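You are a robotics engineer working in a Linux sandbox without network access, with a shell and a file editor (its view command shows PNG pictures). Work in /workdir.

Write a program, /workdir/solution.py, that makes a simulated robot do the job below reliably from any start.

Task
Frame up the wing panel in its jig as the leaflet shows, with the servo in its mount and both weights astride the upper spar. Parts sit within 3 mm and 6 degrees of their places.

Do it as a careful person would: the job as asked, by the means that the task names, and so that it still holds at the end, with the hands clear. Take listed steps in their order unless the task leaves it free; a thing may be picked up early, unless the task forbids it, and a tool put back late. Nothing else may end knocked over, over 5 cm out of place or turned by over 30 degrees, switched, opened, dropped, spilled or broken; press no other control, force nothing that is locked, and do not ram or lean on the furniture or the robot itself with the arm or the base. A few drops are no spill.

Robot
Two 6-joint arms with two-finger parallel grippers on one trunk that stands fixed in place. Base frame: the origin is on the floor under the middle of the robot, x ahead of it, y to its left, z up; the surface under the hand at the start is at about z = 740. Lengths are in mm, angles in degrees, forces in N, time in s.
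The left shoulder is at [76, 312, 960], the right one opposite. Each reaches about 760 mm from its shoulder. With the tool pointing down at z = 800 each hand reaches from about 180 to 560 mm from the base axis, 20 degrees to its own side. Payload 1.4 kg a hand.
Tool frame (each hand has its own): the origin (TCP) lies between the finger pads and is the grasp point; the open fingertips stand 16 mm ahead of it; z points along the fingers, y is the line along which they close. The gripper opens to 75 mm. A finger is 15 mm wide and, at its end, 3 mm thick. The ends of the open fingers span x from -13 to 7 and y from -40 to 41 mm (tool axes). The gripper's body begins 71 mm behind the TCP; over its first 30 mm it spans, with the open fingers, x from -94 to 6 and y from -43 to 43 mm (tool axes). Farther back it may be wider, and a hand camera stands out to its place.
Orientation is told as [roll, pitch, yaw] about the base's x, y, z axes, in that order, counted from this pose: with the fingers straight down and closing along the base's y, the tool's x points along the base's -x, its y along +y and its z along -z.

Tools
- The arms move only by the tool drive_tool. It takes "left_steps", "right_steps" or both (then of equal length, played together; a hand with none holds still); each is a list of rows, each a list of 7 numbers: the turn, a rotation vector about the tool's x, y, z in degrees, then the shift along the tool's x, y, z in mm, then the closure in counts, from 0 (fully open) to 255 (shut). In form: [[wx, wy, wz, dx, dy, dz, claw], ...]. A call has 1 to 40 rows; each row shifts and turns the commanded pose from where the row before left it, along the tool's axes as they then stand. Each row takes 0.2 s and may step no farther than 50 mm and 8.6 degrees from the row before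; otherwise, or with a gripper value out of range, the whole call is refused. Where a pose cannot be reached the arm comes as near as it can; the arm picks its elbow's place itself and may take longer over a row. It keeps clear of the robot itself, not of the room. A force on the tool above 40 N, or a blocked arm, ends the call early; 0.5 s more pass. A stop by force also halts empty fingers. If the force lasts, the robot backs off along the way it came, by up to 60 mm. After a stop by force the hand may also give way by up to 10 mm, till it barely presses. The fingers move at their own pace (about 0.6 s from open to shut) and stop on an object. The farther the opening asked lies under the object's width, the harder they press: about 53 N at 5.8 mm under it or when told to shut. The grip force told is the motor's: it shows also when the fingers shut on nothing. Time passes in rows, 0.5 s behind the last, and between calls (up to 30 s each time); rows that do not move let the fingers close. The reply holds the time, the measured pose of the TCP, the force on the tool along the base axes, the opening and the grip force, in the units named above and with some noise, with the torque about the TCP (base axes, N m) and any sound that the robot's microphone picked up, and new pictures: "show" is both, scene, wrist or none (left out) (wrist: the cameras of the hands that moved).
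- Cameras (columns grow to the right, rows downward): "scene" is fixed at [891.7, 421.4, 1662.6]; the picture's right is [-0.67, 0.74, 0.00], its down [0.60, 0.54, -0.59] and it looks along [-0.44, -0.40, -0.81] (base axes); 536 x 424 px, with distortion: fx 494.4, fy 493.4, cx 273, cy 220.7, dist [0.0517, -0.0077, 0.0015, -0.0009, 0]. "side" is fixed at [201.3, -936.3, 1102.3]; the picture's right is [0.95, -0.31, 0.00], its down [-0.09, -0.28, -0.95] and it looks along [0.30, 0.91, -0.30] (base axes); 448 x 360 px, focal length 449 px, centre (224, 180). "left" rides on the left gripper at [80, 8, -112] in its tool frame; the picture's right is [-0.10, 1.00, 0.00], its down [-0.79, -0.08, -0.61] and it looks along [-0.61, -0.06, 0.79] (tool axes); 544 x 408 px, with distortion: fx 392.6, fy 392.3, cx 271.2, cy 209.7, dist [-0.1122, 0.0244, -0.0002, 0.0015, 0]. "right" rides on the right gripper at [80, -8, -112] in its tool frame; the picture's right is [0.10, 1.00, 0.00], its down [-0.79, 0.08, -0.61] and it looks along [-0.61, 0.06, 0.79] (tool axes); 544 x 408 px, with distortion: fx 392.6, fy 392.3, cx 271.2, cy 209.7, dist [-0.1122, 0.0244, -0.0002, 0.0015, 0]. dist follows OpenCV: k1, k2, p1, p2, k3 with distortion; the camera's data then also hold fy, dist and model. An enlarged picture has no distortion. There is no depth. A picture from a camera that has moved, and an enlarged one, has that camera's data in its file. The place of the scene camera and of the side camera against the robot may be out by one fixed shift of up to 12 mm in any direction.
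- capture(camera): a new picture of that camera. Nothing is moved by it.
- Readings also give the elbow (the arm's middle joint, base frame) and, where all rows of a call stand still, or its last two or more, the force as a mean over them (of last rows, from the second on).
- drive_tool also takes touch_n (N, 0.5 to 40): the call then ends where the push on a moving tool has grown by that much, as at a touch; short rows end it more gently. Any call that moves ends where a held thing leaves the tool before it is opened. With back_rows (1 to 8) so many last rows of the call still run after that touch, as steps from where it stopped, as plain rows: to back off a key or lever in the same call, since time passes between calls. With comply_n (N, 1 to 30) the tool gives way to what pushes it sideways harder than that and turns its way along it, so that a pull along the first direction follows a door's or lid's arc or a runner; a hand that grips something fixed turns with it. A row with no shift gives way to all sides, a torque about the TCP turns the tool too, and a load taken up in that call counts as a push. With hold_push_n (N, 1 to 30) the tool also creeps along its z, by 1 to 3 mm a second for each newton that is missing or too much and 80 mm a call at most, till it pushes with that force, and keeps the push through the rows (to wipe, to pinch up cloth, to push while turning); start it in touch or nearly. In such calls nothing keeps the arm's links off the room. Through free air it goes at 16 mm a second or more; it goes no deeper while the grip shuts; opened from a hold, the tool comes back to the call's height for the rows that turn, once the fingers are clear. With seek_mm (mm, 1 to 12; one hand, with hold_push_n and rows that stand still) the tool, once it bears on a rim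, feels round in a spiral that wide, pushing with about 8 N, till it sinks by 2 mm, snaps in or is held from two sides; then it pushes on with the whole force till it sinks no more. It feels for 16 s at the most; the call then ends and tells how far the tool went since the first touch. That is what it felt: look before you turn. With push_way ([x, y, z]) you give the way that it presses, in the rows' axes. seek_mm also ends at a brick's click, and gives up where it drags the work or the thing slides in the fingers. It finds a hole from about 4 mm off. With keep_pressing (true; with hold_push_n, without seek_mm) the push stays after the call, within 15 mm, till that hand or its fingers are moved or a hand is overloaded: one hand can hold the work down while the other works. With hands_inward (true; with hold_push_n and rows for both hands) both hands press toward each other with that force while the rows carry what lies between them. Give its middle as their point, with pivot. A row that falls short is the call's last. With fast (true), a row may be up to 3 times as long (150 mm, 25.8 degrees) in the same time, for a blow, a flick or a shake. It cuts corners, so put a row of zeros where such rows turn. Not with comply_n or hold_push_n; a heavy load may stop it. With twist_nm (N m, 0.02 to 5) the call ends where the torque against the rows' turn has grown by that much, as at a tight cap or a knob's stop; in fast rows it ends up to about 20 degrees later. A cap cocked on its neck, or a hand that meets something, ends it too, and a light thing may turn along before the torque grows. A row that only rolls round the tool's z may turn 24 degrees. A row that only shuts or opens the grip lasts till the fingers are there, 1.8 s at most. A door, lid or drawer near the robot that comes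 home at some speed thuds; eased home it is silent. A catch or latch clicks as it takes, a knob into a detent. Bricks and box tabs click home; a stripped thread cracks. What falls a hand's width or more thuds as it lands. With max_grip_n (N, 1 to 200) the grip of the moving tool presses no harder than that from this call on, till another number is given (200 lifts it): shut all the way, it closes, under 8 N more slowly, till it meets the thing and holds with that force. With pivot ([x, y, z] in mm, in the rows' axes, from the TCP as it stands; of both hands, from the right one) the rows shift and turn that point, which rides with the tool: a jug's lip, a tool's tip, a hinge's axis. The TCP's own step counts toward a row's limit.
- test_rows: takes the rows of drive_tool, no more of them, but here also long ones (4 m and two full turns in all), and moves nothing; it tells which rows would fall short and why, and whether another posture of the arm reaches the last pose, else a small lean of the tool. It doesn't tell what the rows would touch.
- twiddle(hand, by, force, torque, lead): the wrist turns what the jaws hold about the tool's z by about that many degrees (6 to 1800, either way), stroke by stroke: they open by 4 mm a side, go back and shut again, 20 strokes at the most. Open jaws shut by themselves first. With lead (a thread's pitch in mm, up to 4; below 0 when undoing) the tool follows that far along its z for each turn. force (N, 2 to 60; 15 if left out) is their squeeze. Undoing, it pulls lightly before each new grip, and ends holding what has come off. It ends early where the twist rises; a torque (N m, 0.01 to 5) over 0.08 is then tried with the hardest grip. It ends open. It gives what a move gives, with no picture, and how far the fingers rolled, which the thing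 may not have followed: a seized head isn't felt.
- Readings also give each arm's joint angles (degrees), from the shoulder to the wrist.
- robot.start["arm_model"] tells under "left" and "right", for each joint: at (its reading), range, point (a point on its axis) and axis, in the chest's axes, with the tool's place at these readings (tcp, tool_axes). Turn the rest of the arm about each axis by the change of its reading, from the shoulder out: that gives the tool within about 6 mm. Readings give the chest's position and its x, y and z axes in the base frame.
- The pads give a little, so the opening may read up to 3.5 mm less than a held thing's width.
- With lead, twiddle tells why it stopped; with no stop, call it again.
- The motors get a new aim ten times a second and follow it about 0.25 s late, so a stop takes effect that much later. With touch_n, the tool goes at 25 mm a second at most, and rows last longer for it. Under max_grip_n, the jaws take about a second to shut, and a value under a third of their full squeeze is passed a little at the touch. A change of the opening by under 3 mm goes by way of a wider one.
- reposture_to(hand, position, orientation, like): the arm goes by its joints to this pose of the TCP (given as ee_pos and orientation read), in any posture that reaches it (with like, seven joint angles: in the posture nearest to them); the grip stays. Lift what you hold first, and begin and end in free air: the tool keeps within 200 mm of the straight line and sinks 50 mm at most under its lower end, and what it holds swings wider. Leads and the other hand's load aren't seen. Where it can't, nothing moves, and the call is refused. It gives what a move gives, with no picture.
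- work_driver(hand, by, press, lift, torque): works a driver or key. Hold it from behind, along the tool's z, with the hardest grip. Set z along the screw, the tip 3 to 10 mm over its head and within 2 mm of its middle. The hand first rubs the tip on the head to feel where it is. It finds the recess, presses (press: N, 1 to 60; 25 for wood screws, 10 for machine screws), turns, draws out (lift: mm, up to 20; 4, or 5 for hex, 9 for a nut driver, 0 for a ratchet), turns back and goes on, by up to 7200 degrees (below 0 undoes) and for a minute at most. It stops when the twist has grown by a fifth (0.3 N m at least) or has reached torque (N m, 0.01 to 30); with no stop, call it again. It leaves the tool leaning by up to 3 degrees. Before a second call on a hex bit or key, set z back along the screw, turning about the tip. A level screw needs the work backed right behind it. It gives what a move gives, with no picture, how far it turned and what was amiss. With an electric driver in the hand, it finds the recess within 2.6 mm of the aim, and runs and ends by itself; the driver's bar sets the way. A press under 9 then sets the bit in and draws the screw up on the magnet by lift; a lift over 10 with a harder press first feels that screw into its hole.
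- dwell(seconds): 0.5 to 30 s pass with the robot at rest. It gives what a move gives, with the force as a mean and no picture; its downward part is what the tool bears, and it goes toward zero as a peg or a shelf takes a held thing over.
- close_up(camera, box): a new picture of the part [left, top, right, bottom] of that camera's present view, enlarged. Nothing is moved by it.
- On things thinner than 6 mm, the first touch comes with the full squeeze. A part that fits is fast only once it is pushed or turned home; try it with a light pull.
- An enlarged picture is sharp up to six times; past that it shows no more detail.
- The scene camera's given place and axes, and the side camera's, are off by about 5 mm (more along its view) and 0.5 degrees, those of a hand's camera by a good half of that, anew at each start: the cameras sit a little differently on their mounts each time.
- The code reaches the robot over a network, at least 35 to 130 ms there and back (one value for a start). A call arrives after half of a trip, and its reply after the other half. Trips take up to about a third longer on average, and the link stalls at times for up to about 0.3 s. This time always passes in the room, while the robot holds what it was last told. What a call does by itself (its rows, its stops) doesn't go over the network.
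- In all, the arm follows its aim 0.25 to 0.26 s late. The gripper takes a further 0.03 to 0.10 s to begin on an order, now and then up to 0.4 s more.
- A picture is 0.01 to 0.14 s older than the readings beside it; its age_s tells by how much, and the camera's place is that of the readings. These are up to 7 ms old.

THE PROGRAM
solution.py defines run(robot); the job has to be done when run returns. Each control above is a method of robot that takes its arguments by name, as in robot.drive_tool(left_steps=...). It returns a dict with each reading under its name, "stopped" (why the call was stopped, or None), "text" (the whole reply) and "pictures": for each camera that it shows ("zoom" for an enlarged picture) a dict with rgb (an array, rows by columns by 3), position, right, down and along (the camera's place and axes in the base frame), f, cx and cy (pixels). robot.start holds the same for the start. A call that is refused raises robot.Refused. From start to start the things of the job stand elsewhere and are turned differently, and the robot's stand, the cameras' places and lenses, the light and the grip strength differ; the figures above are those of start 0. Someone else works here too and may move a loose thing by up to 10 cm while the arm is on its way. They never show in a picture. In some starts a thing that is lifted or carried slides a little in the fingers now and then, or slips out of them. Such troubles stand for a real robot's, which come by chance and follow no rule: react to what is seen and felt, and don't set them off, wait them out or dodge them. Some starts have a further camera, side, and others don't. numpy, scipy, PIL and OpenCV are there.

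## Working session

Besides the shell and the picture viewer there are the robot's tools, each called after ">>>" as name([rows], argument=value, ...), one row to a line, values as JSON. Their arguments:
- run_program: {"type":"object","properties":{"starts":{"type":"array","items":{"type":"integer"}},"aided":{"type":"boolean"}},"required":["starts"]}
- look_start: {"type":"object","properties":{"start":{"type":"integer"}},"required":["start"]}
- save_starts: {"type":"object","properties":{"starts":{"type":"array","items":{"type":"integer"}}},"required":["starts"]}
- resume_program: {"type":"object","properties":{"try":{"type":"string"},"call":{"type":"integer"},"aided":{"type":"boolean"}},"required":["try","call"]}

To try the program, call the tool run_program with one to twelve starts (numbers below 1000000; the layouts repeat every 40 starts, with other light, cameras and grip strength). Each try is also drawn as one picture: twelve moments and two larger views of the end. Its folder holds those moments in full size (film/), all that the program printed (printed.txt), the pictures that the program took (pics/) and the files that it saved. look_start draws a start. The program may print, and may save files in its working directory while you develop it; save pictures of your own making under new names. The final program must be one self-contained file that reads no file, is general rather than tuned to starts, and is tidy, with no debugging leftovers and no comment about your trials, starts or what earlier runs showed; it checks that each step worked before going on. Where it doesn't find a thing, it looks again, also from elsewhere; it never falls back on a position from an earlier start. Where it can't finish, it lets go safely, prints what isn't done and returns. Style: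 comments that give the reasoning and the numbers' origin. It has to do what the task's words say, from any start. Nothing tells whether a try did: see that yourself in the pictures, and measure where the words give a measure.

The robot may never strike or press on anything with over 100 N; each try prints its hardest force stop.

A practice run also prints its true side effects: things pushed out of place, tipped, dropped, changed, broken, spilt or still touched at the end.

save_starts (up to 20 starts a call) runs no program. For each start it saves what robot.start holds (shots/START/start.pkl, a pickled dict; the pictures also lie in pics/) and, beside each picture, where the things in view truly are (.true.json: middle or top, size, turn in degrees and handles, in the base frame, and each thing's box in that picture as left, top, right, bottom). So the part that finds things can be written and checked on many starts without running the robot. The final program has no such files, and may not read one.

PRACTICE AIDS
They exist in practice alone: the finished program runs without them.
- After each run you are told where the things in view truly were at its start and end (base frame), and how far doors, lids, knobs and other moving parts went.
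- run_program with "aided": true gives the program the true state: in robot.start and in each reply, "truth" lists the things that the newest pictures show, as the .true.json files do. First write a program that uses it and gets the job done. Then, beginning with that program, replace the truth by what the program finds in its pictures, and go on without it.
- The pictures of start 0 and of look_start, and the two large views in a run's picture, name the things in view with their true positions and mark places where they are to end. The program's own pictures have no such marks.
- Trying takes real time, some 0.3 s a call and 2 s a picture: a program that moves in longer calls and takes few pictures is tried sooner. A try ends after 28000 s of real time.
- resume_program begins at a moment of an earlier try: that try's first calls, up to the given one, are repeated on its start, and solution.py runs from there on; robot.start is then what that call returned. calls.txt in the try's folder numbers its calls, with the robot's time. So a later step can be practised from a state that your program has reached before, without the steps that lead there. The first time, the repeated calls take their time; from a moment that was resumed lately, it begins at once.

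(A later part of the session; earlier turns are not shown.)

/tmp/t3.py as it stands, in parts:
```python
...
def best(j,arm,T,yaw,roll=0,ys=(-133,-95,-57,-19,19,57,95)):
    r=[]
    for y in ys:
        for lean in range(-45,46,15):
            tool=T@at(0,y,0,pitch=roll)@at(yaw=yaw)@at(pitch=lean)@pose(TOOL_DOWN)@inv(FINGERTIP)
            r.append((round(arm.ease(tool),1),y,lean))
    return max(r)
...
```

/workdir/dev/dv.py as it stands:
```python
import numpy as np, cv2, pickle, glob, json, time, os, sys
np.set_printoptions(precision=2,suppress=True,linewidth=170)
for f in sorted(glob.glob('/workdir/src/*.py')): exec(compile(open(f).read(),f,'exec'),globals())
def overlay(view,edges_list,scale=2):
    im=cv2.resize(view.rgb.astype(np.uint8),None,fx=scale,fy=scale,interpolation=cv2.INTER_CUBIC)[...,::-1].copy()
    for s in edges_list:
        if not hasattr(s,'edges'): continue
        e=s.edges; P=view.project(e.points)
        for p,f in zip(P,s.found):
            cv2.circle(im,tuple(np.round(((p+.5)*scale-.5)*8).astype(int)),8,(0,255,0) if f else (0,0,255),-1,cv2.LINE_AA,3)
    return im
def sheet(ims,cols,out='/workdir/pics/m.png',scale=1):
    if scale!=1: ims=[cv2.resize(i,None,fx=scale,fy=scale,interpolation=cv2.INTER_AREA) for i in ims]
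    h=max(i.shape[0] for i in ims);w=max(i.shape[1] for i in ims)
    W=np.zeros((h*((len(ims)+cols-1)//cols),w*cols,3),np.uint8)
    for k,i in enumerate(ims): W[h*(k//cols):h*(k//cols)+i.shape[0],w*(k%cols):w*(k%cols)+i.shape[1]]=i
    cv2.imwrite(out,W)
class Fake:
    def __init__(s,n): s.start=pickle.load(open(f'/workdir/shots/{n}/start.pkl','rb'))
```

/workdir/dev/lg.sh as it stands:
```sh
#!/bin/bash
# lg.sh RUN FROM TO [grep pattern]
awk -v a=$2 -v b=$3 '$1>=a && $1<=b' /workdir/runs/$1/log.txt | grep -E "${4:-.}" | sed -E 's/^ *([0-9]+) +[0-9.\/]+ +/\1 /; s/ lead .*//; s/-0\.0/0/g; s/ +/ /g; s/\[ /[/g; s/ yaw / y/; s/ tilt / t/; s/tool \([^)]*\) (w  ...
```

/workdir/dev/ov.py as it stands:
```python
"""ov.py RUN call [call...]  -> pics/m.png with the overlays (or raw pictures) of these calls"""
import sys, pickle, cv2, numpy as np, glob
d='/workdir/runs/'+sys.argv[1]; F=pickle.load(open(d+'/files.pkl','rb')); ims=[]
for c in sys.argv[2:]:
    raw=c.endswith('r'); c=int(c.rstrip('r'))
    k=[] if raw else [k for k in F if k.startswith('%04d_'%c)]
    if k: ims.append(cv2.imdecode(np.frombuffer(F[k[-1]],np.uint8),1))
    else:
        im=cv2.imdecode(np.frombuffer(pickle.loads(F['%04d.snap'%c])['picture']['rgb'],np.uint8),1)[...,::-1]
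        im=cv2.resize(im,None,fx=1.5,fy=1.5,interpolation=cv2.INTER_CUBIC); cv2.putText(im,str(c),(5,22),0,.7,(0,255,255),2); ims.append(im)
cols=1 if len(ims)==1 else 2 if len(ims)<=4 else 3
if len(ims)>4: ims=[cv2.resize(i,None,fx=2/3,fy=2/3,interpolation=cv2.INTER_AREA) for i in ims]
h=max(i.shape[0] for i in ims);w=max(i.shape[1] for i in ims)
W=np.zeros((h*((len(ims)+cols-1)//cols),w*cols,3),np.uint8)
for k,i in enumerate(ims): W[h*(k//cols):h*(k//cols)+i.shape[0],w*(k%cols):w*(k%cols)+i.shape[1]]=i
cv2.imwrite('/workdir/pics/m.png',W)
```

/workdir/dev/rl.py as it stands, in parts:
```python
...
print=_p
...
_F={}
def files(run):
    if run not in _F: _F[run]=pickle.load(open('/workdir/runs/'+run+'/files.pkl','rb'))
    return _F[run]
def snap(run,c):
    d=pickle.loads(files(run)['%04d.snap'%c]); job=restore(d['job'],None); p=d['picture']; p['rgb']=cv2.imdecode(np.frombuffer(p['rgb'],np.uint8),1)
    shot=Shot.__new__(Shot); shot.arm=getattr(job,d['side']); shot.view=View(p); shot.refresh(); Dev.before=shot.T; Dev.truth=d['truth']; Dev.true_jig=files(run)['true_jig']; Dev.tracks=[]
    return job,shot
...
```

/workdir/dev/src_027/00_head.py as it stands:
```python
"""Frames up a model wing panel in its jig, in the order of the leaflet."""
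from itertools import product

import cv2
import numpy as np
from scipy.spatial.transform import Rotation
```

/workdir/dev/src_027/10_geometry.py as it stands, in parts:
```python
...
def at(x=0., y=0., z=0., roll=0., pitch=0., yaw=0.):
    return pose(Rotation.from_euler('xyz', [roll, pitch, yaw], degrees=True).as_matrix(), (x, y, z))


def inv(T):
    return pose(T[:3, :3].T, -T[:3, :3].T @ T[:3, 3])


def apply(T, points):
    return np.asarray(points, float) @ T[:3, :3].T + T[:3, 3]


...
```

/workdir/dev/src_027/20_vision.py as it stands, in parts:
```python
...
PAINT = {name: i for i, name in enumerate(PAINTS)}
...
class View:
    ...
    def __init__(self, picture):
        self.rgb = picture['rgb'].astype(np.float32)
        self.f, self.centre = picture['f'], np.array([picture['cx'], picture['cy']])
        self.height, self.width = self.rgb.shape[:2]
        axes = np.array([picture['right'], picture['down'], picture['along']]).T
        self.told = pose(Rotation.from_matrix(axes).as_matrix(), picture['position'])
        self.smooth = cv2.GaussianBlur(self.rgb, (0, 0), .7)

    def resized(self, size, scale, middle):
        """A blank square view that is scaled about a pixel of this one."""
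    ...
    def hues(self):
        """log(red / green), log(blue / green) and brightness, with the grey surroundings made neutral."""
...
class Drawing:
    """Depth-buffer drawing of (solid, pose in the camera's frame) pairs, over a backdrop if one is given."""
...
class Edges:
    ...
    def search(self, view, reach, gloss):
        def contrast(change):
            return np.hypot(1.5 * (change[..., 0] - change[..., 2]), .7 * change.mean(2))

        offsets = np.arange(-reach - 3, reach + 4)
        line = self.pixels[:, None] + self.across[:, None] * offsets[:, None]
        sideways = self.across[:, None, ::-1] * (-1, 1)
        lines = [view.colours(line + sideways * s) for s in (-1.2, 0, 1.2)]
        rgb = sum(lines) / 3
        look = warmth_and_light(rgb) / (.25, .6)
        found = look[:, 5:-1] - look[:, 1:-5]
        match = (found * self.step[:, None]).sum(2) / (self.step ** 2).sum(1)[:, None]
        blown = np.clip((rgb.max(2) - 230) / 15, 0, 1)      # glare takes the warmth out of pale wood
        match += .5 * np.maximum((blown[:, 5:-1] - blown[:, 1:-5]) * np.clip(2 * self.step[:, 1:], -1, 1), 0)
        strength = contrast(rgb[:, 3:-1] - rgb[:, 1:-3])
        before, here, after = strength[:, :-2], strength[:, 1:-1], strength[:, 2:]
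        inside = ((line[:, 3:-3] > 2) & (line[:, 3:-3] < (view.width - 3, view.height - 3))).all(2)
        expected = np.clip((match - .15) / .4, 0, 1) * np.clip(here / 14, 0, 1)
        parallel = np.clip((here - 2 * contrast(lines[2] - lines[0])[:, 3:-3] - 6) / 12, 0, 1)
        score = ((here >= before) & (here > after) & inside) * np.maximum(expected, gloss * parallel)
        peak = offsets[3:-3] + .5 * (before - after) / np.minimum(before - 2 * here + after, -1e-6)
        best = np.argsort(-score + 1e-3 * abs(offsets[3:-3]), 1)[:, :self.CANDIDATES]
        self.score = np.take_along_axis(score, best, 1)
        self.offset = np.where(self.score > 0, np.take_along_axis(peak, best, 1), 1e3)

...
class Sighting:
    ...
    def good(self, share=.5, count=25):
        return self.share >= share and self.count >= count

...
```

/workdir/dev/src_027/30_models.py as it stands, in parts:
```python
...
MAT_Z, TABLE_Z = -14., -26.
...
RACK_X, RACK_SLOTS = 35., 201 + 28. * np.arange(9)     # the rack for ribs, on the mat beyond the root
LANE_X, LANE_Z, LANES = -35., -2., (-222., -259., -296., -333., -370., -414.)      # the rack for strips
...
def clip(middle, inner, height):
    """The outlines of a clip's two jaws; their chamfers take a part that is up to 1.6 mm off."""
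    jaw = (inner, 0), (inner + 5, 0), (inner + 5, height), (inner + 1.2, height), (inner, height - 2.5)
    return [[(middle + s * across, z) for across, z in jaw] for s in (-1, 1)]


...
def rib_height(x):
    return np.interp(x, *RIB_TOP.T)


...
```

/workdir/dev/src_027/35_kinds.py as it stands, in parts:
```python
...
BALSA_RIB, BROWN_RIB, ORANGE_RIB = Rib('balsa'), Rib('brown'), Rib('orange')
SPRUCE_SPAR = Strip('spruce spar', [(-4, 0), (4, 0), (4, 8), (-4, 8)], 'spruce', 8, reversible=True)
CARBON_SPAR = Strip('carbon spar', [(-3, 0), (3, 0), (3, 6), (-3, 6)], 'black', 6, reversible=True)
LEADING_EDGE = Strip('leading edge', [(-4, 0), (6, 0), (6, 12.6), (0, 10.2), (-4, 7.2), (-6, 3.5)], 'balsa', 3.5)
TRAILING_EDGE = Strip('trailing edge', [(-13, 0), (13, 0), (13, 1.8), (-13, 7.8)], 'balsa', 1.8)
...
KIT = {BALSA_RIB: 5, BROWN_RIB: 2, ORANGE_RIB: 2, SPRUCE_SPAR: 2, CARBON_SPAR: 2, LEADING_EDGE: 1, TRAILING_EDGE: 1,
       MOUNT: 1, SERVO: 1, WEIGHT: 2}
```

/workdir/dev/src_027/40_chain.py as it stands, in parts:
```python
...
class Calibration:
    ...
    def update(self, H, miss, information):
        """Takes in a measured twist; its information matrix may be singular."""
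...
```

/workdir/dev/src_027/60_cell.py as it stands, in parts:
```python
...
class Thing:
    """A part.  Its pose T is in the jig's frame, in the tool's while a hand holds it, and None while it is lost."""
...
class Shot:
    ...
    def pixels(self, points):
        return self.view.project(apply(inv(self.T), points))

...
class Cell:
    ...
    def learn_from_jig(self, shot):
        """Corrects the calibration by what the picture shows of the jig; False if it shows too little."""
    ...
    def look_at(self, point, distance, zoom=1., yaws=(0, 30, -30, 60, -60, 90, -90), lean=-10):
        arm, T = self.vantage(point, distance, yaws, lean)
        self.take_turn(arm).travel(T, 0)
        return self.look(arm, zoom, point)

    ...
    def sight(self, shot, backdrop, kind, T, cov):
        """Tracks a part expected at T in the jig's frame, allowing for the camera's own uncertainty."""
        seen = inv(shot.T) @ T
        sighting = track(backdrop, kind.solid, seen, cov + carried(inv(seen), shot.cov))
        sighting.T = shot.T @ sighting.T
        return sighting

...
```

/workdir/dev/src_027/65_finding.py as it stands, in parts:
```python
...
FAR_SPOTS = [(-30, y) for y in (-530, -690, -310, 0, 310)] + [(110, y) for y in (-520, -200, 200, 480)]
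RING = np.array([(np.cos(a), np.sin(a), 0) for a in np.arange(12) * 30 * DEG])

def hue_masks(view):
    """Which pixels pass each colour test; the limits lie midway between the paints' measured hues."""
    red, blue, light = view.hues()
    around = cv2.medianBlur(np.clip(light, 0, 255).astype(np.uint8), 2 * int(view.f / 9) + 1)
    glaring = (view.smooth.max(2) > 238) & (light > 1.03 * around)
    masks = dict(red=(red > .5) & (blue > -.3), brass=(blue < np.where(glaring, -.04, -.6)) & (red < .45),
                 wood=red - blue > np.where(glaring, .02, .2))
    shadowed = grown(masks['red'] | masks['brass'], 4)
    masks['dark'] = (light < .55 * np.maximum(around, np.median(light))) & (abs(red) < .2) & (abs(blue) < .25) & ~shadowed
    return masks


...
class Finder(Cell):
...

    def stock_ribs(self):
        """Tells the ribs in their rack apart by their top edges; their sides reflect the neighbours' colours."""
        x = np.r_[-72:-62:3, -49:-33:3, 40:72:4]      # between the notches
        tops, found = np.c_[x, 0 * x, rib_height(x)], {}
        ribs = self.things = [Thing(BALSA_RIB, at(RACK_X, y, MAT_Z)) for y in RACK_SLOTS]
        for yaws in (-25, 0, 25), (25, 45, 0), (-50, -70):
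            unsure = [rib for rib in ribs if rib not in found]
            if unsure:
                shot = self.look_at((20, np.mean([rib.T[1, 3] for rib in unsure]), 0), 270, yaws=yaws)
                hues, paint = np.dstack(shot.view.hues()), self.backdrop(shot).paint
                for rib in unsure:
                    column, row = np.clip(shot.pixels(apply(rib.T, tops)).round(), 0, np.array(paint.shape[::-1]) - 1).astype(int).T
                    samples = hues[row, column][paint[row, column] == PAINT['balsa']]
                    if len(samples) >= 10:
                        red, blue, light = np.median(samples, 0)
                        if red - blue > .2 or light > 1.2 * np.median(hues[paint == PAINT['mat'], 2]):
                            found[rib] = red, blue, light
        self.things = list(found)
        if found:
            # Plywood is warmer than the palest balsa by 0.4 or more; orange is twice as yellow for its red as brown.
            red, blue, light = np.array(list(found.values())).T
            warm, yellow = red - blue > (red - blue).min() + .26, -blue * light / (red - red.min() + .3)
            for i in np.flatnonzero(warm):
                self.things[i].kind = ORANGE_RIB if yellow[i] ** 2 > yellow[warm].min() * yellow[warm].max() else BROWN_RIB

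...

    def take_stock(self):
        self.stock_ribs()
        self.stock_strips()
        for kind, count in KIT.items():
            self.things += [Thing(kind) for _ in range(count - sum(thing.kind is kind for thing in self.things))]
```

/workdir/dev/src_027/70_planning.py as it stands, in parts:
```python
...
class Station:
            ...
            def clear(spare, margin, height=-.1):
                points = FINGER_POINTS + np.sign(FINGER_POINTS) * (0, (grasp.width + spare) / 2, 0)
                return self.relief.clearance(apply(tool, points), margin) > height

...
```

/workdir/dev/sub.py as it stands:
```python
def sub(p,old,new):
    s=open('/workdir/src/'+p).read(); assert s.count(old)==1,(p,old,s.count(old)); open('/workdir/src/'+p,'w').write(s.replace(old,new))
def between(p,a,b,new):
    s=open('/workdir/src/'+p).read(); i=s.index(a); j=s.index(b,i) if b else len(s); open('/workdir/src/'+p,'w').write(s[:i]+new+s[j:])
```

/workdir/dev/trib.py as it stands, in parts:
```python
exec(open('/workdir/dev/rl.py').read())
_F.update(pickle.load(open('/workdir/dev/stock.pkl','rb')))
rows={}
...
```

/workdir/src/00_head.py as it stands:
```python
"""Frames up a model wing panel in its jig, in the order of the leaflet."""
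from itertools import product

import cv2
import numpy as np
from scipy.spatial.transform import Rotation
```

```bash
cd /workdir; cat > dev/tstrip.py <<'EOF'
exec(open('/workdir/dev/rl.py').read())
_F.update(pickle.load(open('/workdir/dev/stock.pkl','rb')))
ims=[]
for run in list(_F):
    F=_F[run]; c=max(int(k[:4]) for k in F if k.endswith('.snap'))
    job,shot=snap(run,c); job.learn_from_jig(shot)
    backdrop=job.backdrop(shot); o=[]; ss=[]
    for y,true in zip(LANES,(SPRUCE_SPAR,CARBON_SPAR,SPRUCE_SPAR,CARBON_SPAR,LEADING_EDGE,TRAILING_EDGE)):
        T=at(LANE_X,y,LANE_Z,yaw=90)
        s={k:job.sight(shot,backdrop,k,T,k.LYING) for k in (SPRUCE_SPAR,CARBON_SPAR,LEADING_EDGE,TRAILING_EDGE)}
        o.append('%.2f/%3d|%.2f'%(s[true].share,s[true].count,max(v.share for k,v in s.items() if k is not true))); ss.append(s[true])
    print(run,' '.join(o))
    if ss[-1].share<.62: 
        im=overlay(shot.view,ss,1.5); cv2.putText(im,run,(5,22),0,.7,(0,255,255),2); ims.append(im[:500,:400])
sheet(ims[:8],4)
EOF
python3 dev/tstrip.py
```

```text
024_start0 1.00/136|0.47 0.65/ 71|0.13 0.95/ 61|0.51 0.76/ 45|0.08 0.87/121|0.55 0.96/161|0.00
024_start1 1.00/138|0.50 0.65/ 73|0.13 1.00/ 58|0.55 0.88/ 50|0.08 0.06/  8|0.02 0.95/169|0.00
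024_start12 1.00/138|0.49 0.66/ 71|0.13 0.93/ 53|0.53 0.80/ 45|0.05 0.83/103|0.63 0.89/154|0.00
024_start13 1.00/143|0.49 0.69/ 81|0.12 0.95/ 61|0.54 0.83/ 49|0.06 0.89/144|0.43 0.79/142|0.00
024_start16 1.00/131|0.50 0.70/ 73|0.15 0.97/ 60|0.52 0.84/ 48|0.07 0.86/143|0.62 0.98/175|0.00
024_start3 1.00/140|0.51 0.70/ 81|0.12 0.98/ 62|0.54 0.89/ 51|0.09 0.03/  4|0.02 0.86/150|0.00
024_start8 1.00/135|0.49 0.65/ 72|0.12 1.00/ 59|0.52 0.86/ 56|0.06 0.91/137|0.72 0.95/169|0.00
026_start40 1.00/141|0.55 0.69/ 79|0.12 0.98/ 63|0.56 0.78/ 47|0.05 0.84/134|0.52 0.84/148|0.00
026_start41 0.99/146|0.52 0.73/ 87|0.17 1.00/ 66|0.57 0.91/ 62|0.04 0.04/  7|0.04 0.89/158|0.00
026_start42 1.00/135|0.50 0.74/ 81|0.14 0.97/ 57|0.50 0.84/ 42|0.07 0.91/135|0.62 0.94/165|0.00
026_start43 0.99/144|0.50 0.69/ 82|0.11 1.00/ 65|0.52 0.90/ 54|0.07 0.05/  7|0.02 0.98/176|0.00
026_start44 1.00/134|0.53 0.66/ 71|0.12 0.97/ 59|0.56 0.89/ 51|0.03 0.84/129|0.59 0.92/164|0.00
026_start45 1.00/135|0.50 0.69/ 76|0.14 0.98/ 59|0.55 0.89/ 55|0.05 0.03/  5|0.01 0.85/151|0.00
026_start46 0.99/138|0.51 0.69/ 76|0.15 0.93/ 55|0.52 0.86/ 55|0.06 0.02/  3|0.02 0.94/171|0.00
026_start47 0.99/135|0.53 0.68/ 72|0.14 0.92/ 55|0.55 0.88/ 52|0.05 0.87/132|0.51 0.91/156|0.00
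026_start48 0.99/143|0.51 0.73/ 85|0.12 0.97/ 64|0.54 0.75/ 42|0.12 0.94/133|0.59 0.82/142|0.00
026_start49 1.00/144|0.50 0.69/ 79|0.13 1.00/ 64|0.55 0.77/ 40|0.11 0.93/111|0.59 0.93/148|0.00
026_start50 1.00/136|0.50 0.73/ 82|0.13 0.98/ 57|0.50 0.90/ 54|0.06 0.93/138|0.56 0.94/166|0.00
026_start51 0.99/143|0.52 0.78/ 92|0.12 0.98/ 63|0.55 0.90/ 56|0.05 0.86/143|0.55 0.80/140|0.00
027_start80 1.00/135|0.51 0.69/ 76|0.12 0.96/ 64|0.51 0.83/ 50|0.07 0.88/127|0.62 0.95/168|0.01
027_start81 1.00/131|0.53 0.67/ 69|0.13 0.95/ 60|0.51 0.93/ 56|0.04 0.01/  1|0.02 0.25/ 42|0.00
027_start82 0.99/136|0.49 0.63/ 69|0.10 1.00/ 60|0.55 0.83/ 45|0.08 0.84/126|0.63 0.87/153|0.00
027_start90 1.00/136|0.46 0.71/ 78|0.14 1.00/ 60|0.56 0.88/ 46|0.05 0.92/131|0.58 0.79/135|0.00
027_start91 1.00/142|0.50 0.69/ 79|0.23 0.98/ 58|0.49 0.89/ 54|0.06 0.82/141|0.52 0.93/161|0.00
027_start92 1.00/136|0.46 0.72/ 79|0.15 0.93/ 54|0.51 0.86/ 49|0.07 0.78/109|0.46 0.20/ 35|0.00
027_start93 1.00/135|0.49 0.65/ 71|0.12 1.00/ 65|0.51 0.78/ 50|0.05 0.84/114|0.63 0.94/168|0.00
027_start94 1.00/135|0.52 0.70/ 78|0.14 1.00/ 65|0.58 0.81/ 44|0.08 0.90/120|0.61 0.97/164|0.00
027_start95 0.99/135|0.51 0.62/ 66|0.12 0.98/ 57|0.48 0.84/ 49|0.03 0.79/115|0.62 0.96/172|0.01
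027_start96 0.98/131|0.45 0.65/ 69|0.12 0.69/ 43|0.51 0.74/ 40|0.07 0.60/ 85|0.48 0.41/ 70|0.00
027_start97 0.99/145|0.51 0.62/ 74|0.24 1.00/ 64|0.52 0.85/ 52|0.03 0.82/125|0.62 0.89/160|0.00
027_start98 1.00/124|0.45 0.72/ 72|0.14 0.98/ 50|0.50 0.92/ 46|0.03 0.88/136|0.70 0.95/163|0.00
```

View /workdir/pics/m.png

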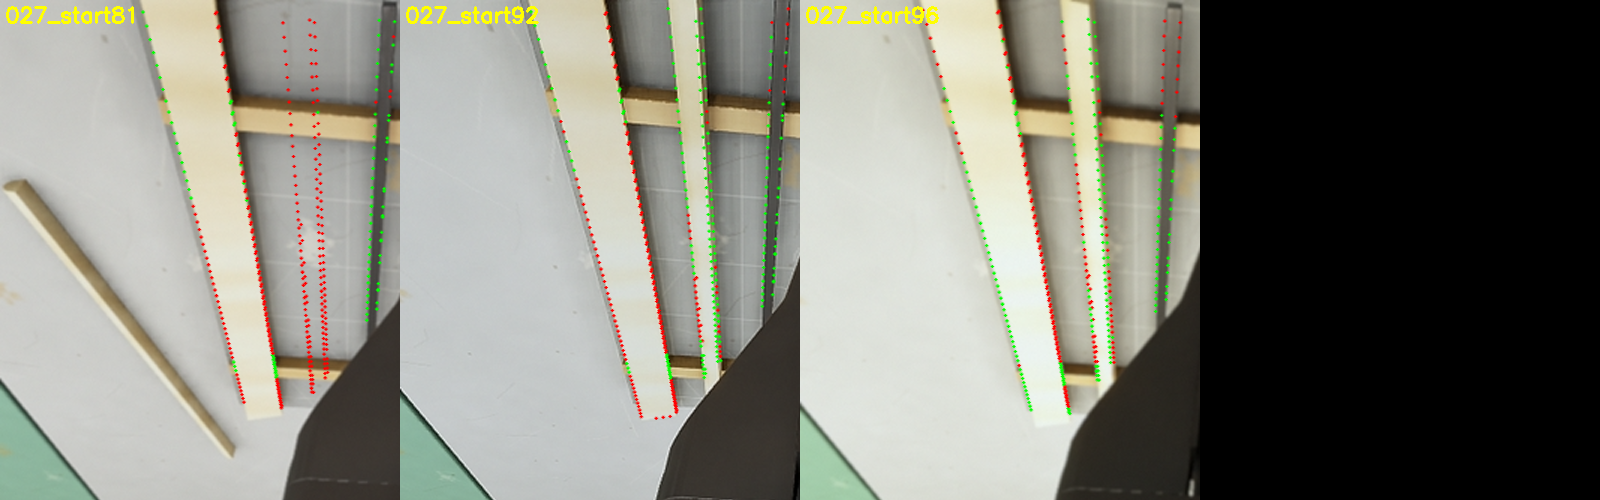

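```bash
cd /workdir; cat > dev/t1.py <<'EOF'
exec(open('/workdir/dev/rl.py').read())
_F.update(pickle.load(open('/workdir/dev/stock.pkl','rb')))
for run in list(_F)[7:]:
    F=_F[run]; c=max(int(k[:4]) for k in F if k.endswith('.snap'))
    job,shot=snap(run,c); job.learn_from_jig(shot)
    p=shot.pixels([(x,-414,3) for x in (-100,0,40,80)]+[(20,-392,-14)]).round().astype(int)
    m=shot.view.smooth.max(2)
    print(run,np.percentile(m,[50,90,99,99.9]).round(),shot.view.smooth[p[:,1],p[:,0]].round().astype(int).tolist())
EOF
python3 dev/t1.py
```

```text
026_start40 [204. 255. 255. 255.] [[255, 255, 254], [254, 254, 255], [255, 255, 254], [254, 254, 254], [206, 206, 197]]
026_start41 [197. 246. 255. 255.] [[254, 242, 214], [255, 246, 220], [255, 248, 232], [255, 248, 232], [205, 195, 181]]
026_start42 [192. 247. 255. 255.] [[254, 254, 236], [255, 255, 240], [255, 255, 252], [255, 254, 254], [181, 188, 190]]
026_start43 [185. 252. 255. 255.] [[255, 253, 219], [255, 255, 226], [255, 254, 239], [255, 255, 240], [191, 193, 190]]
026_start44 [202. 255. 255. 255.] [[255, 254, 250], [255, 255, 255], [255, 255, 255], [255, 255, 255], [194, 199, 204]]
026_start45 [193. 246. 255. 255.] [[255, 252, 234], [255, 254, 238], [255, 255, 248], [255, 255, 250], [204, 202, 196]]
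026_start46 [190. 252. 255. 255.] [[255, 251, 229], [255, 254, 236], [255, 255, 246], [254, 254, 248], [201, 197, 192]]
026_start47 [190. 248. 255. 255.] [[255, 255, 235], [255, 255, 244], [255, 254, 253], [255, 255, 254], [197, 196, 187]]
026_start48 [193. 255. 255. 255.] [[255, 255, 252], [255, 255, 255], [255, 255, 255], [254, 255, 255], [195, 204, 202]]
026_start49 [170. 247. 255. 255.] [[255, 250, 217], [255, 254, 225], [255, 255, 241], [255, 255, 244], [178, 172, 169]]
026_start50 [186. 247. 255. 255.] [[255, 255, 233], [255, 255, 238], [255, 255, 249], [254, 254, 250], [183, 185, 177]]
026_start51 [203. 255. 255. 255.] [[255, 255, 245], [255, 255, 252], [255, 254, 255], [255, 255, 255], [202, 201, 188]]
027_start80 [165. 236. 250. 251.] [[247, 236, 206], [250, 240, 214], [250, 245, 226], [251, 246, 227], [166, 167, 160]]
027_start81 [159. 209. 228. 229.] [[227, 220, 195], [228, 223, 199], [229, 228, 211], [229, 228, 212], [164, 164, 159]]
027_start82 [191. 242. 255. 255.] [[254, 250, 225], [254, 255, 233], [254, 255, 244], [254, 255, 244], [185, 188, 175]]
027_start90 [213. 255. 255. 255.] [[255, 255, 255], [255, 255, 255], [255, 255, 255], [254, 254, 255], [208, 216, 217]]
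027_start91 [172. 220. 233. 234.] [[233, 227, 206], [233, 230, 212], [233, 231, 222], [234, 232, 223], [161, 170, 170]]
027_start92 [155. 208. 219. 221.] [[216, 214, 198], [216, 217, 203], [216, 221, 211], [216, 220, 214], [155, 157, 151]]
027_start93 [180. 251. 255. 255.] [[254, 254, 230], [255, 255, 244], [255, 255, 255], [254, 254, 255], [183, 190, 185]]
027_start94 [195. 255. 255. 255.] [[255, 255, 238], [255, 255, 247], [255, 255, 255], [255, 255, 255], [200, 196, 191]]
027_start95 [175. 238. 255. 255.] [[254, 237, 200], [255, 241, 209], [255, 247, 223], [255, 248, 224], [175, 169, 153]]
027_start96 [179. 230. 243. 244.] [[235, 237, 215], [235, 242, 227], [235, 243, 237], [236, 244, 238], [180, 178, 161]]
027_start97 [200. 255. 255. 255.] [[255, 255, 250], [255, 255, 255], [255, 254, 254], [254, 255, 255], [185, 194, 196]]
027_start98 [176. 242. 255. 255.] [[249, 251, 229], [252, 255, 235], [254, 254, 248], [254, 255, 248], [160, 174, 182]]
```

```bash
cd /workdir; cat > dev/t1.py <<'EOF'
exec(open('/workdir/dev/rl.py').read())
for run in ('027_start92','027_start81','027_start96'):
    F=files(run); o={'left':[],'right':[]}
    for k in sorted(k for k in F if k.endswith('.snap'))[:140:3]:
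        d=pickle.loads(F[k]); rgb=cv2.imdecode(np.frombuffer(d['picture']['rgb'],np.uint8),1).astype(np.float32)
        o[d['side']].append(np.percentile(cv2.GaussianBlur(rgb,(0,0),.7).reshape(-1,3),99.9,axis=0))
    st=[cv2.imread('runs/%s/pics/000_%s.png'%(run,s))[...,::-1].reshape(-1,3) for s in o]
    for s,p in zip(o,st): print(run,s,np.percentile(p,99.9,axis=0),'\n',np.array(o[s]).T.round().astype(int))
    _F.clear()
EOF
python3 dev/t1.py
```

```text
027_start92 left [255. 255. 255.] 
 [[255 255 255 255 255 255 255 255 255 255 255 255 255 255 255 255 255 255 255 255 255 255 255]
 [255 255 255 255 255 255 255 255 255 255 255 255 255 255 255 255 255 255 255 255 255 255 255]
 [255 255 255 255 255 255 255 255 255 255 255 255 255 255 255 255 255 255 255 255 255 255 255]]
027_start92 right [218. 220. 218.] 
 [[207 214 211 201 210 200 209 222 205 213 213 218 208 205 206 209 210 217 241 216 242 211 214 207]
 [211 218 212 191 205 197 205 218 206 215 215 220 211 209 204 209 214 218 241 216 242 214 217 209]
 [212 217 211 202 201 196 202 218 203 214 214 219 210 211 201 206 216 216 240 212 233 216 216 210]]
027_start81 left [255. 253. 255.] 
 [[255 255 255 254 246 255 255 255 255 255 255 255 255 255 255 255 255 255 255 252 255]
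 [255 254 255 252 243 255 255 255 255 255 255 255 255 255 255 255 255 255 255 250 255]
 [255 254 255 253 244 255 255 255 255 255 255 255 255 255 255 255 255 255 255 251 255]]
027_start81 right [252. 250. 244.] 
 [[255 241 250 235 255 241 245 246 236 248 233 252 241 255 255 227 240 236 255 229 255 252 224 243 237 250]
 [255 239 235 232 255 223 228 245 235 246 228 246 235 255 255 221 236 232 252 225 253 250 224 243 236 248]
 [251 233 225 225 246 213 220 238 229 239 222 239 227 247 248 214 229 224 245 214 238 242 218 233 221 240]]
027_start96 left [255. 255. 254.] 
 [[248 239 252 243 255 248 255 247 255 245 244 240 255 244 252 253 250 253 230 255 251 225]
 [246 234 250 241 255 246 254 242 255 243 240 238 250 241 250 250 246 251 227 255 245 223]
 [246 225 251 240 255 247 243 233 250 236 224 239 235 234 251 232 228 250 222 252 235 222]]
027_start96 right [236. 233. 229.] 
 [[254 232 244 232 244 252 240 246 234 248 241 239 236 227 227 255 237 232 237 248 236 245 249 234 255]
 [255 238 252 239 250 255 247 253 241 255 248 247 243 227 233 255 242 239 244 254 238 252 255 238 255]
 [255 233 255 236 233 251 240 248 241 251 245 242 241 213 230 253 236 237 244 245 230 248 244 229 248]]
```

```bash
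cd /workdir; cat > /tmp/e1.py <<'EOF'
exec(open('/workdir/dev/sub.py').read())
sub('20_vision.py',"""        self.smooth = cv2.GaussianBlur(self.rgb, (0, 0), .7)
""","""        self.smooth = cv2.GaussianBlur(self.rgb, (0, 0), .7)
        self.white = max(np.percentile(self.smooth[::2, ::2].max(2), 99.8), 200)      # the level of glare
""")
sub('20_vision.py',"blown = np.clip((rgb.max(2) - 230) / 15, 0, 1)      # glare","blown = np.clip((rgb.max(2) / view.white - .9) / .06, 0, 1)      # glare")
sub('65_finding.py',"(view.smooth.max(2) > 238)","(view.smooth.max(2) > .933 * view.white)")
sub('00_head.py',"from scipy.spatial","from scipy.optimize import linear_sum_assignment\nfrom scipy.spatial")
between('65_finding.py',"    def stock_ribs(self):","    def take_stock(self):",'''    def warmths(self, shot, rib):
        """How warm a rib in the rack looks, along its top edge and all over; None if it is not seen there."""
        red, blue, light = shot.view.hues()
        backdrop = self.backdrop(shot, rib)
        drawing = Drawing(shot.view, [(rib.kind.solid, inv(shot.T) @ rib.T)], backdrop.up, backdrop)
        x, own = np.r_[-72:-62:3, -49:-33:3, 40:72:4], drawing.face >= drawing.first      # x: between the notches
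        pixels = shot.pixels(apply(rib.T, np.c_[x, 0 * x, rib_height(x)])).round()
        column, row = np.clip(pixels, 0, np.array(own.shape[::-1]) - 1).astype(int).T
        top = row[own[row, column]], column[own[row, column]]
        if len(top[0]) >= 10:
            warmths = np.median((red - blue)[top]), np.median((red - blue)[own])
            if warmths[0] > .2 or np.median(light[top]) > 1.2 * np.median(light[drawing.paint == PAINT['mat']]):
                return warmths

    def stock_ribs(self):
        """Shares the kit's kinds out among the ribs in their rack, as their colours fit best."""
        ribs, found = [Thing(BALSA_RIB, at(RACK_X, y, MAT_Z)) for y in RACK_SLOTS], {}
        self.things = ribs
        for yaws in (-25, 0, 25), (25, 45, 0), (-50, -70):
            unseen = [rib for rib in ribs if found.get(rib) is None]
            if unseen:
                shot = self.look_at((20, np.mean([rib.T[1, 3] for rib in unseen]), 0), 270, yaws=yaws)
                found.update({rib: self.warmths(shot, rib) for rib in unseen})
        self.things = [rib for rib in ribs if found[rib] is not None]
        kinds = [kind for kind in RIB_WARMTHS for _ in range(KIT[kind])]
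        misfits = [[np.linalg.norm(np.subtract(found[rib], RIB_WARMTHS[kind])) ** 2 for kind in kinds]
                   for rib in self.things]
        for rib, kind in zip(*linear_sum_assignment(np.reshape(misfits, (-1, len(kinds))))):
            self.things[rib].kind = kinds[kind]

    def stock_strips(self):
        """Tries each kind of strip on each lane of their rack; lanes that seem empty get a look from another angle."""
        empty = list(LANES)
        for lean in -10, -40:
            if empty:
                shot = self.look_at((-120, np.mean(empty), 0), 270, lean=lean)
                backdrop = self.backdrop(shot)
                for y in list(empty):
                    tries = [(self.sight(shot, backdrop, kind, at(LANE_X, y, LANE_Z, yaw=90), kind.LYING), kind)
                             for kind in KIT if isinstance(kind, Strip)
                             and sum(thing.kind is kind for thing in self.things) < KIT[kind]]
                    sighting, kind = max(tries, key=lambda item: item[0].share * item[0].good())
                    if sighting.good():
                        self.things.append(Thing(kind, sighting.T))
                        empty.remove(y)

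''')
sub('65_finding.py',"RING = np.array","""# Measured warmth of a rib's top edge, which tells balsa from plywood, and of the whole, which tells brown from orange.
RIB_WARMTHS = {BALSA_RIB: (.1, .38), BROWN_RIB: (.62, .6), ORANGE_RIB: (.7, .88)}
RING = np.array""")
EOF
python3 /tmp/e1.py; cat > dev/trib.py <<'EOF'
exec(open('/workdir/dev/rl.py').read())
_F.update(pickle.load(open('/workdir/dev/stock.pkl','rb')))
for run in list(_F):
    F=_F[run]; cs=sorted(int(k[:4]) for k in F if k.endswith('.snap'))
    for c in cs:
        job,shot=snap(run,c)
        if len(job.things)==9 and all(t.kind is BALSA_RIB for t in job.things) and shot.arm.side=='left' and not shot.arm.parked:
            job.learn_from_jig(shot); job.look_at=lambda *a,**k: shot
            job.stock_ribs(); print(''.join(t.kind.name[1] for t in job.things),end=' ')
EOF
python3 dev/trib.py; echo; python3 dev/tstrip.py | awk '{print $1,$(NF-1),$NF}' | tail -12; cat dev/replay.py dev/tident.py
```

```text
arraarara arraarara arraarara arraarara arraarara arraarara arraarara arraarara arraarara arraarara arraarara arraarara arraarara arraarara arraarara arraarara arraarara arraarara arraarara arraarara arraarara arraarara arraarara arraarara arraarara arraarara arraarara arraarara arraarara arraarara arraarara 
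027_start80 0.88/127|0.68 0.97/171|0.01
027_start81 2|0.02 0.89/149|0.00
027_start82 0.84/126|0.63 0.87/153|0.00
027_start90 0.92/131|0.58 0.79/135|0.00
027_start91 0.91/155|0.59 1.00/174|0.00
027_start92 0.92/128|0.61 0.89/159|0.00
027_start93 0.84/114|0.63 0.94/168|0.00
027_start94 0.90/120|0.63 0.97/164|0.00
027_start95 0.78/115|0.62 0.96/172|0.01
027_start96 0.82/115|0.48 0.86/145|0.00
027_start97 0.82/125|0.62 0.89/160|0.00
027_start98 0.90/139|0.70 0.94/162|0.00
"""replay.py RUN[:from-to] ... kinds=weight,servo what=locate,load  : re-runs logged block sightings with the present code"""
exec(open('/workdir/dev/rl.py').read())
import re
opt=dict(a.split('=') for a in sys.argv[1:] if '=' in a); kinds=opt.get('kinds','weight,servo').split(','); what=opt.get('what','locate,load').split(',')
def parse(s):
    v=[float(x) for x in re.split(r'[ |]',s)]; return at(*v)
ims=[];stats=[]
for run in [a for a in sys.argv[1:] if '=' not in a]:
    lo,hi=0,9999
    if ':' in run: run,r=run.split(':'); lo,hi=map(int,r.split('-')) if '-' in r else (int(r),)*2
    mode=''; name=''; dest=None
    for l in open('/workdir/runs/%s/log.txt'%run):
        m=re.match(r' *(\d+) +\S+ +(.*)',l)
        if not m: continue
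        c,t=int(m[1]),m[2]
        if t.split()[0] in ('PICK','CHECK','FIND'): mode=t.split()[0]
        if t.startswith('PLAN'): name=t.split()[1]
        if not lo<=c<=hi: continue
        m=re.match(r'locate . (\w+) (True|False) (\S+) (\d+) \S* \((.*?)\)',t)
        if m and 'locate' in what and m[1] in kinds and mode!='CHECK':
            job,shot=snap(run,c); shot.sees_jig=job.learn_from_jig(shot); old=parse(m[5])
            th=min((x for x in job.things if x.kind.name==m[1] and x.T is not None),key=lambda x:gap(x.T,old)[0]); T0=th.T; ok=job.locate(shot,th,.35); s=Dev.sighting; new=th.T; tag='loc'
        else:
            m=re.match(r'load (own|side) (True|False) (\S+) (\d+) \S* ?\((.*?)\)',t)
            if not(m and 'load' in what and name in kinds): continue
            job,shot=snap(run,c); shot.sees_jig=job.learn_from_jig(shot); old=parse(m[5]); th=[x for x in job.things if x.holder][0]; across=np.array([1,0,1,0,1,0]); T0=th.where()
            if m[1]=='own': ok=job.sight_load(shot,th,[spread([th.kind.SKEW,2,th.kind.SKEW],[1.5,.5,1.5])],across)
            else: ok=job.sight_load(shot,th,[spread([.1,d,.1],[mm,.15,mm]) for d,mm in ((1.5,1.2),(8,5))],1-across)
            s=Dev.sighting; new=th.where(); tag=m[1]
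        d=(np.linalg.norm(apply(new,th.kind.middle)-apply(old,th.kind.middle)),gap(old,new)[1]); stats.append((tag,th.kind.name,float(m[3]),s.share,*d))
        if d[0]>float(opt.get('over',1.2)) or d[1]>3 or str(bool(ok))!=m[2] or hi<9999:
            print(run[-2:],c,tag,th.kind.name,'jig' if shot.sees_jig else '---','old',m[2][0],m[3],m[4],'(%s)'%m[5],'new',str(bool(ok))[0],'%.2f %d'%(s.share,s.count),Dev.alt,fmt(new),'was',fmt(T0))
            im=overlay(shot.view,[s],1); P=shot.pixels(apply(new,th.kind.middle)); x,y=np.clip(P-(100,100),0,(im.shape[1]-200,im.shape[0]-200)).astype(int)
            im=overlay(shot.view,[s],2)[2*y:2*y+400,2*x:2*x+400].copy(); cv2.putText(im,'%s %d'%(run[-2:],c),(5,22),0,.7,(0,255,255),2); ims.append(im)
for k in sorted({s[:2] for s in stats}):
    a=np.array([s[2:] for s in stats if s[:2]==k]); print(k,len(a),'share old/new',a[:,:2].mean(0),'median shift',np.median(a[:,2:],0))
if ims: sheet(ims[:16],4)
"""tident.py RUN | RUN:call[+call]:kindprefix ... [all=1]: identification again; only calls that show something unless all"""
exec(open('/workdir/dev/rl.py').read())
import re
ims=[]; opt=dict(a.split('=') for a in sys.argv[1:] if '=' in a)
for run in [a for a in sys.argv[1:] if '=' not in a]:
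    if ':' in run: run,c,k=run.split(':'); todo=[([int(x) for x in c.split('+')],[n for n in KINDS if n.startswith(k)][0],'')]
    else: todo=[([int(m[1])],m[2],m[4].split('TRUE')[0]) for l in open('/workdir/runs/%s/log.txt'%run) for m in [re.match(r' *(\d+) .* identify (.*?) (True|False|margin)(.*)',l)] if m and (('None' in m[4])==('none' in opt)) and m[2].split()[0] in opt.get('kinds',m[2])]
    for cs,name,old in todo[:int(opt.get('n',99))]:
        looks,poses=[],[]; t=time.time()
        for c in cs:
            job,shot=snap(run,c); shot.sees_jig=job.learn_from_jig(shot); shot.cov=shot.cov+spread(.5,1.5)*(not shot.sees_jig); th=Thing(KINDS[name]); job.things.append(th)
            near=shot.ground(np.array([shot.view.width/2,shot.view.height*(.5 if shot.view.f>450 else .26)]),MAT_Z+7)
            looks.append((shot,job.backdrop(shot))); poses+=job.candidates(shot,th,looks[-1][1],near)
            T,m=job.identify(looks,th,poses); s=Dev.sighting
        same=''
        if '(' in old and T is not None: same='SAME' if not th.kind.differ(T,at(*[float(x) for x in re.split(r'[ |]',old.split('(')[1].split(')')[0])]),3,6) else 'DIFF'
        th.T=T; print(run[-2:],cs,name,same,fmt(T),'sure' if m else 'unsure',len(poses),'%.2f %d'%(s.share,s.count),'%.1fs'%(time.time()-t),old if same!='SAME' else '')
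        if same!='SAME' and (T is not None or 'none' not in opt): im=overlay(shot.view,[s],1); cv2.putText(im,'%s %d'%(run[-2:],c),(5,22),0,.7,(0,255,255),2); ims.append(im)
if ims: sheet(ims[:16],4,scale=.75)Traceback (most recent call last):
  File "/workdir/dev/tstrip.py", line 15, in <module>
    sheet(ims[:8],4)
    ~~~~~^^^^^^^^^^^
  File "<string>", line 14, in sheet
ValueError: max() iterable argument is empty
```

```bash
cd /workdir; sed -i 's/name\[1\]/name[2]/' dev/trib.py; python3 dev/trib.py | tr ' ' '\n' | sort | uniq -c; dev/lg.sh 027_start92 640 710 "locate|PLAN|PRINT|identify" | head -14; python3 dev/replay.py 027_start92:650-680 kinds=trailing what=locate 2>&1 | tail
```

```text
     31 laollalol
643 identify trailing edge margin False 1 0 0.00 0 None 
646 identify trailing edge margin False 2 1 0.64 139 (-31.6 435.8 -11.0|1.1 -0.1 -88.8) TRUE [-35. -414. 2.] y0.0 t0 off [-3.3 -849.8 9.1]
648 identify trailing edge margin False 3 1 0.61 152 (-31.6 435.8 -11.0|1.1 -0.1 -88.8) TRUE [-35. -414. 2.] y0.0 t0 off [-3.3 -849.8 9.1]
648 PLAN trailing edge left tip [0. 57. 2.6] from (12.7 436.7 2.7|-0.2 -46.1 1.3) to (-25.0 -44.6 40.4|0.0 -45.0 -90.0) cost 8.4 final False open 42.0 42.0
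650 locate l trailing edge False 0.16 34 [-197|-151] (-31.6 435.8 -11.0|1.1 -0.1 -88.8) TRUE [-35. -414. 2.] y0.0 t0 off [-3.3 -849.8 9.1]
650 PRINT the trailing edge is not where it was
653 locate l trailing edge T 0.61 167 (-31.6 434.6 -10.9|1.1 0 -89.2) TRUE [-35. -414. 2.] y0.0 t0 off [-3.3 -848.6 9. ]
653 PLAN trailing edge left tip [0. 57. 2.6] from (12.8 435.2 2.8|0 -46.1 0.8) to (-25.0 -44.6 40.4|0.0 -45.0 -90.0) cost 12.4 final False open 42.0 42.0
655 locate l trailing edge False 0.18 38 [-210|-136] (-31.6 434.6 -10.9|1.1 0 -89.2) TRUE [-35. -414. 2.] y0.0 t0 off [-3.3 -848.6 9. ]
655 PRINT the trailing edge is not where it was
658 locate l trailing edge T 0.61 167 (-31.6 434.6 -10.9|1.1 0.2 -89.2) TRUE [-35. -414. 2.] y0.0 t0 off [-3.3 -848.6 9. ]
658 PLAN trailing edge left tip [0. 57. 2.6] from (12.8 435.2 2.9|0.2 -46.1 0.6) to (-25.0 -44.6 40.4|0.0 -45.0 -90.0) cost 16.4 final False open 42.0 42.0
660 locate l trailing edge False 0.21 46 [-208|-124] (-31.6 434.6 -10.9|1.1 0.2 -89.2) TRUE [-35. -414. 2.] y0.0 t0 off [-3.3 -848.6 9. ]
660 PRINT the trailing edge is not where it was
```

```bash
cd /workdir; python3 dev/ov.py 027_start92 646 648 650 653
```

```text
(no output)
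```

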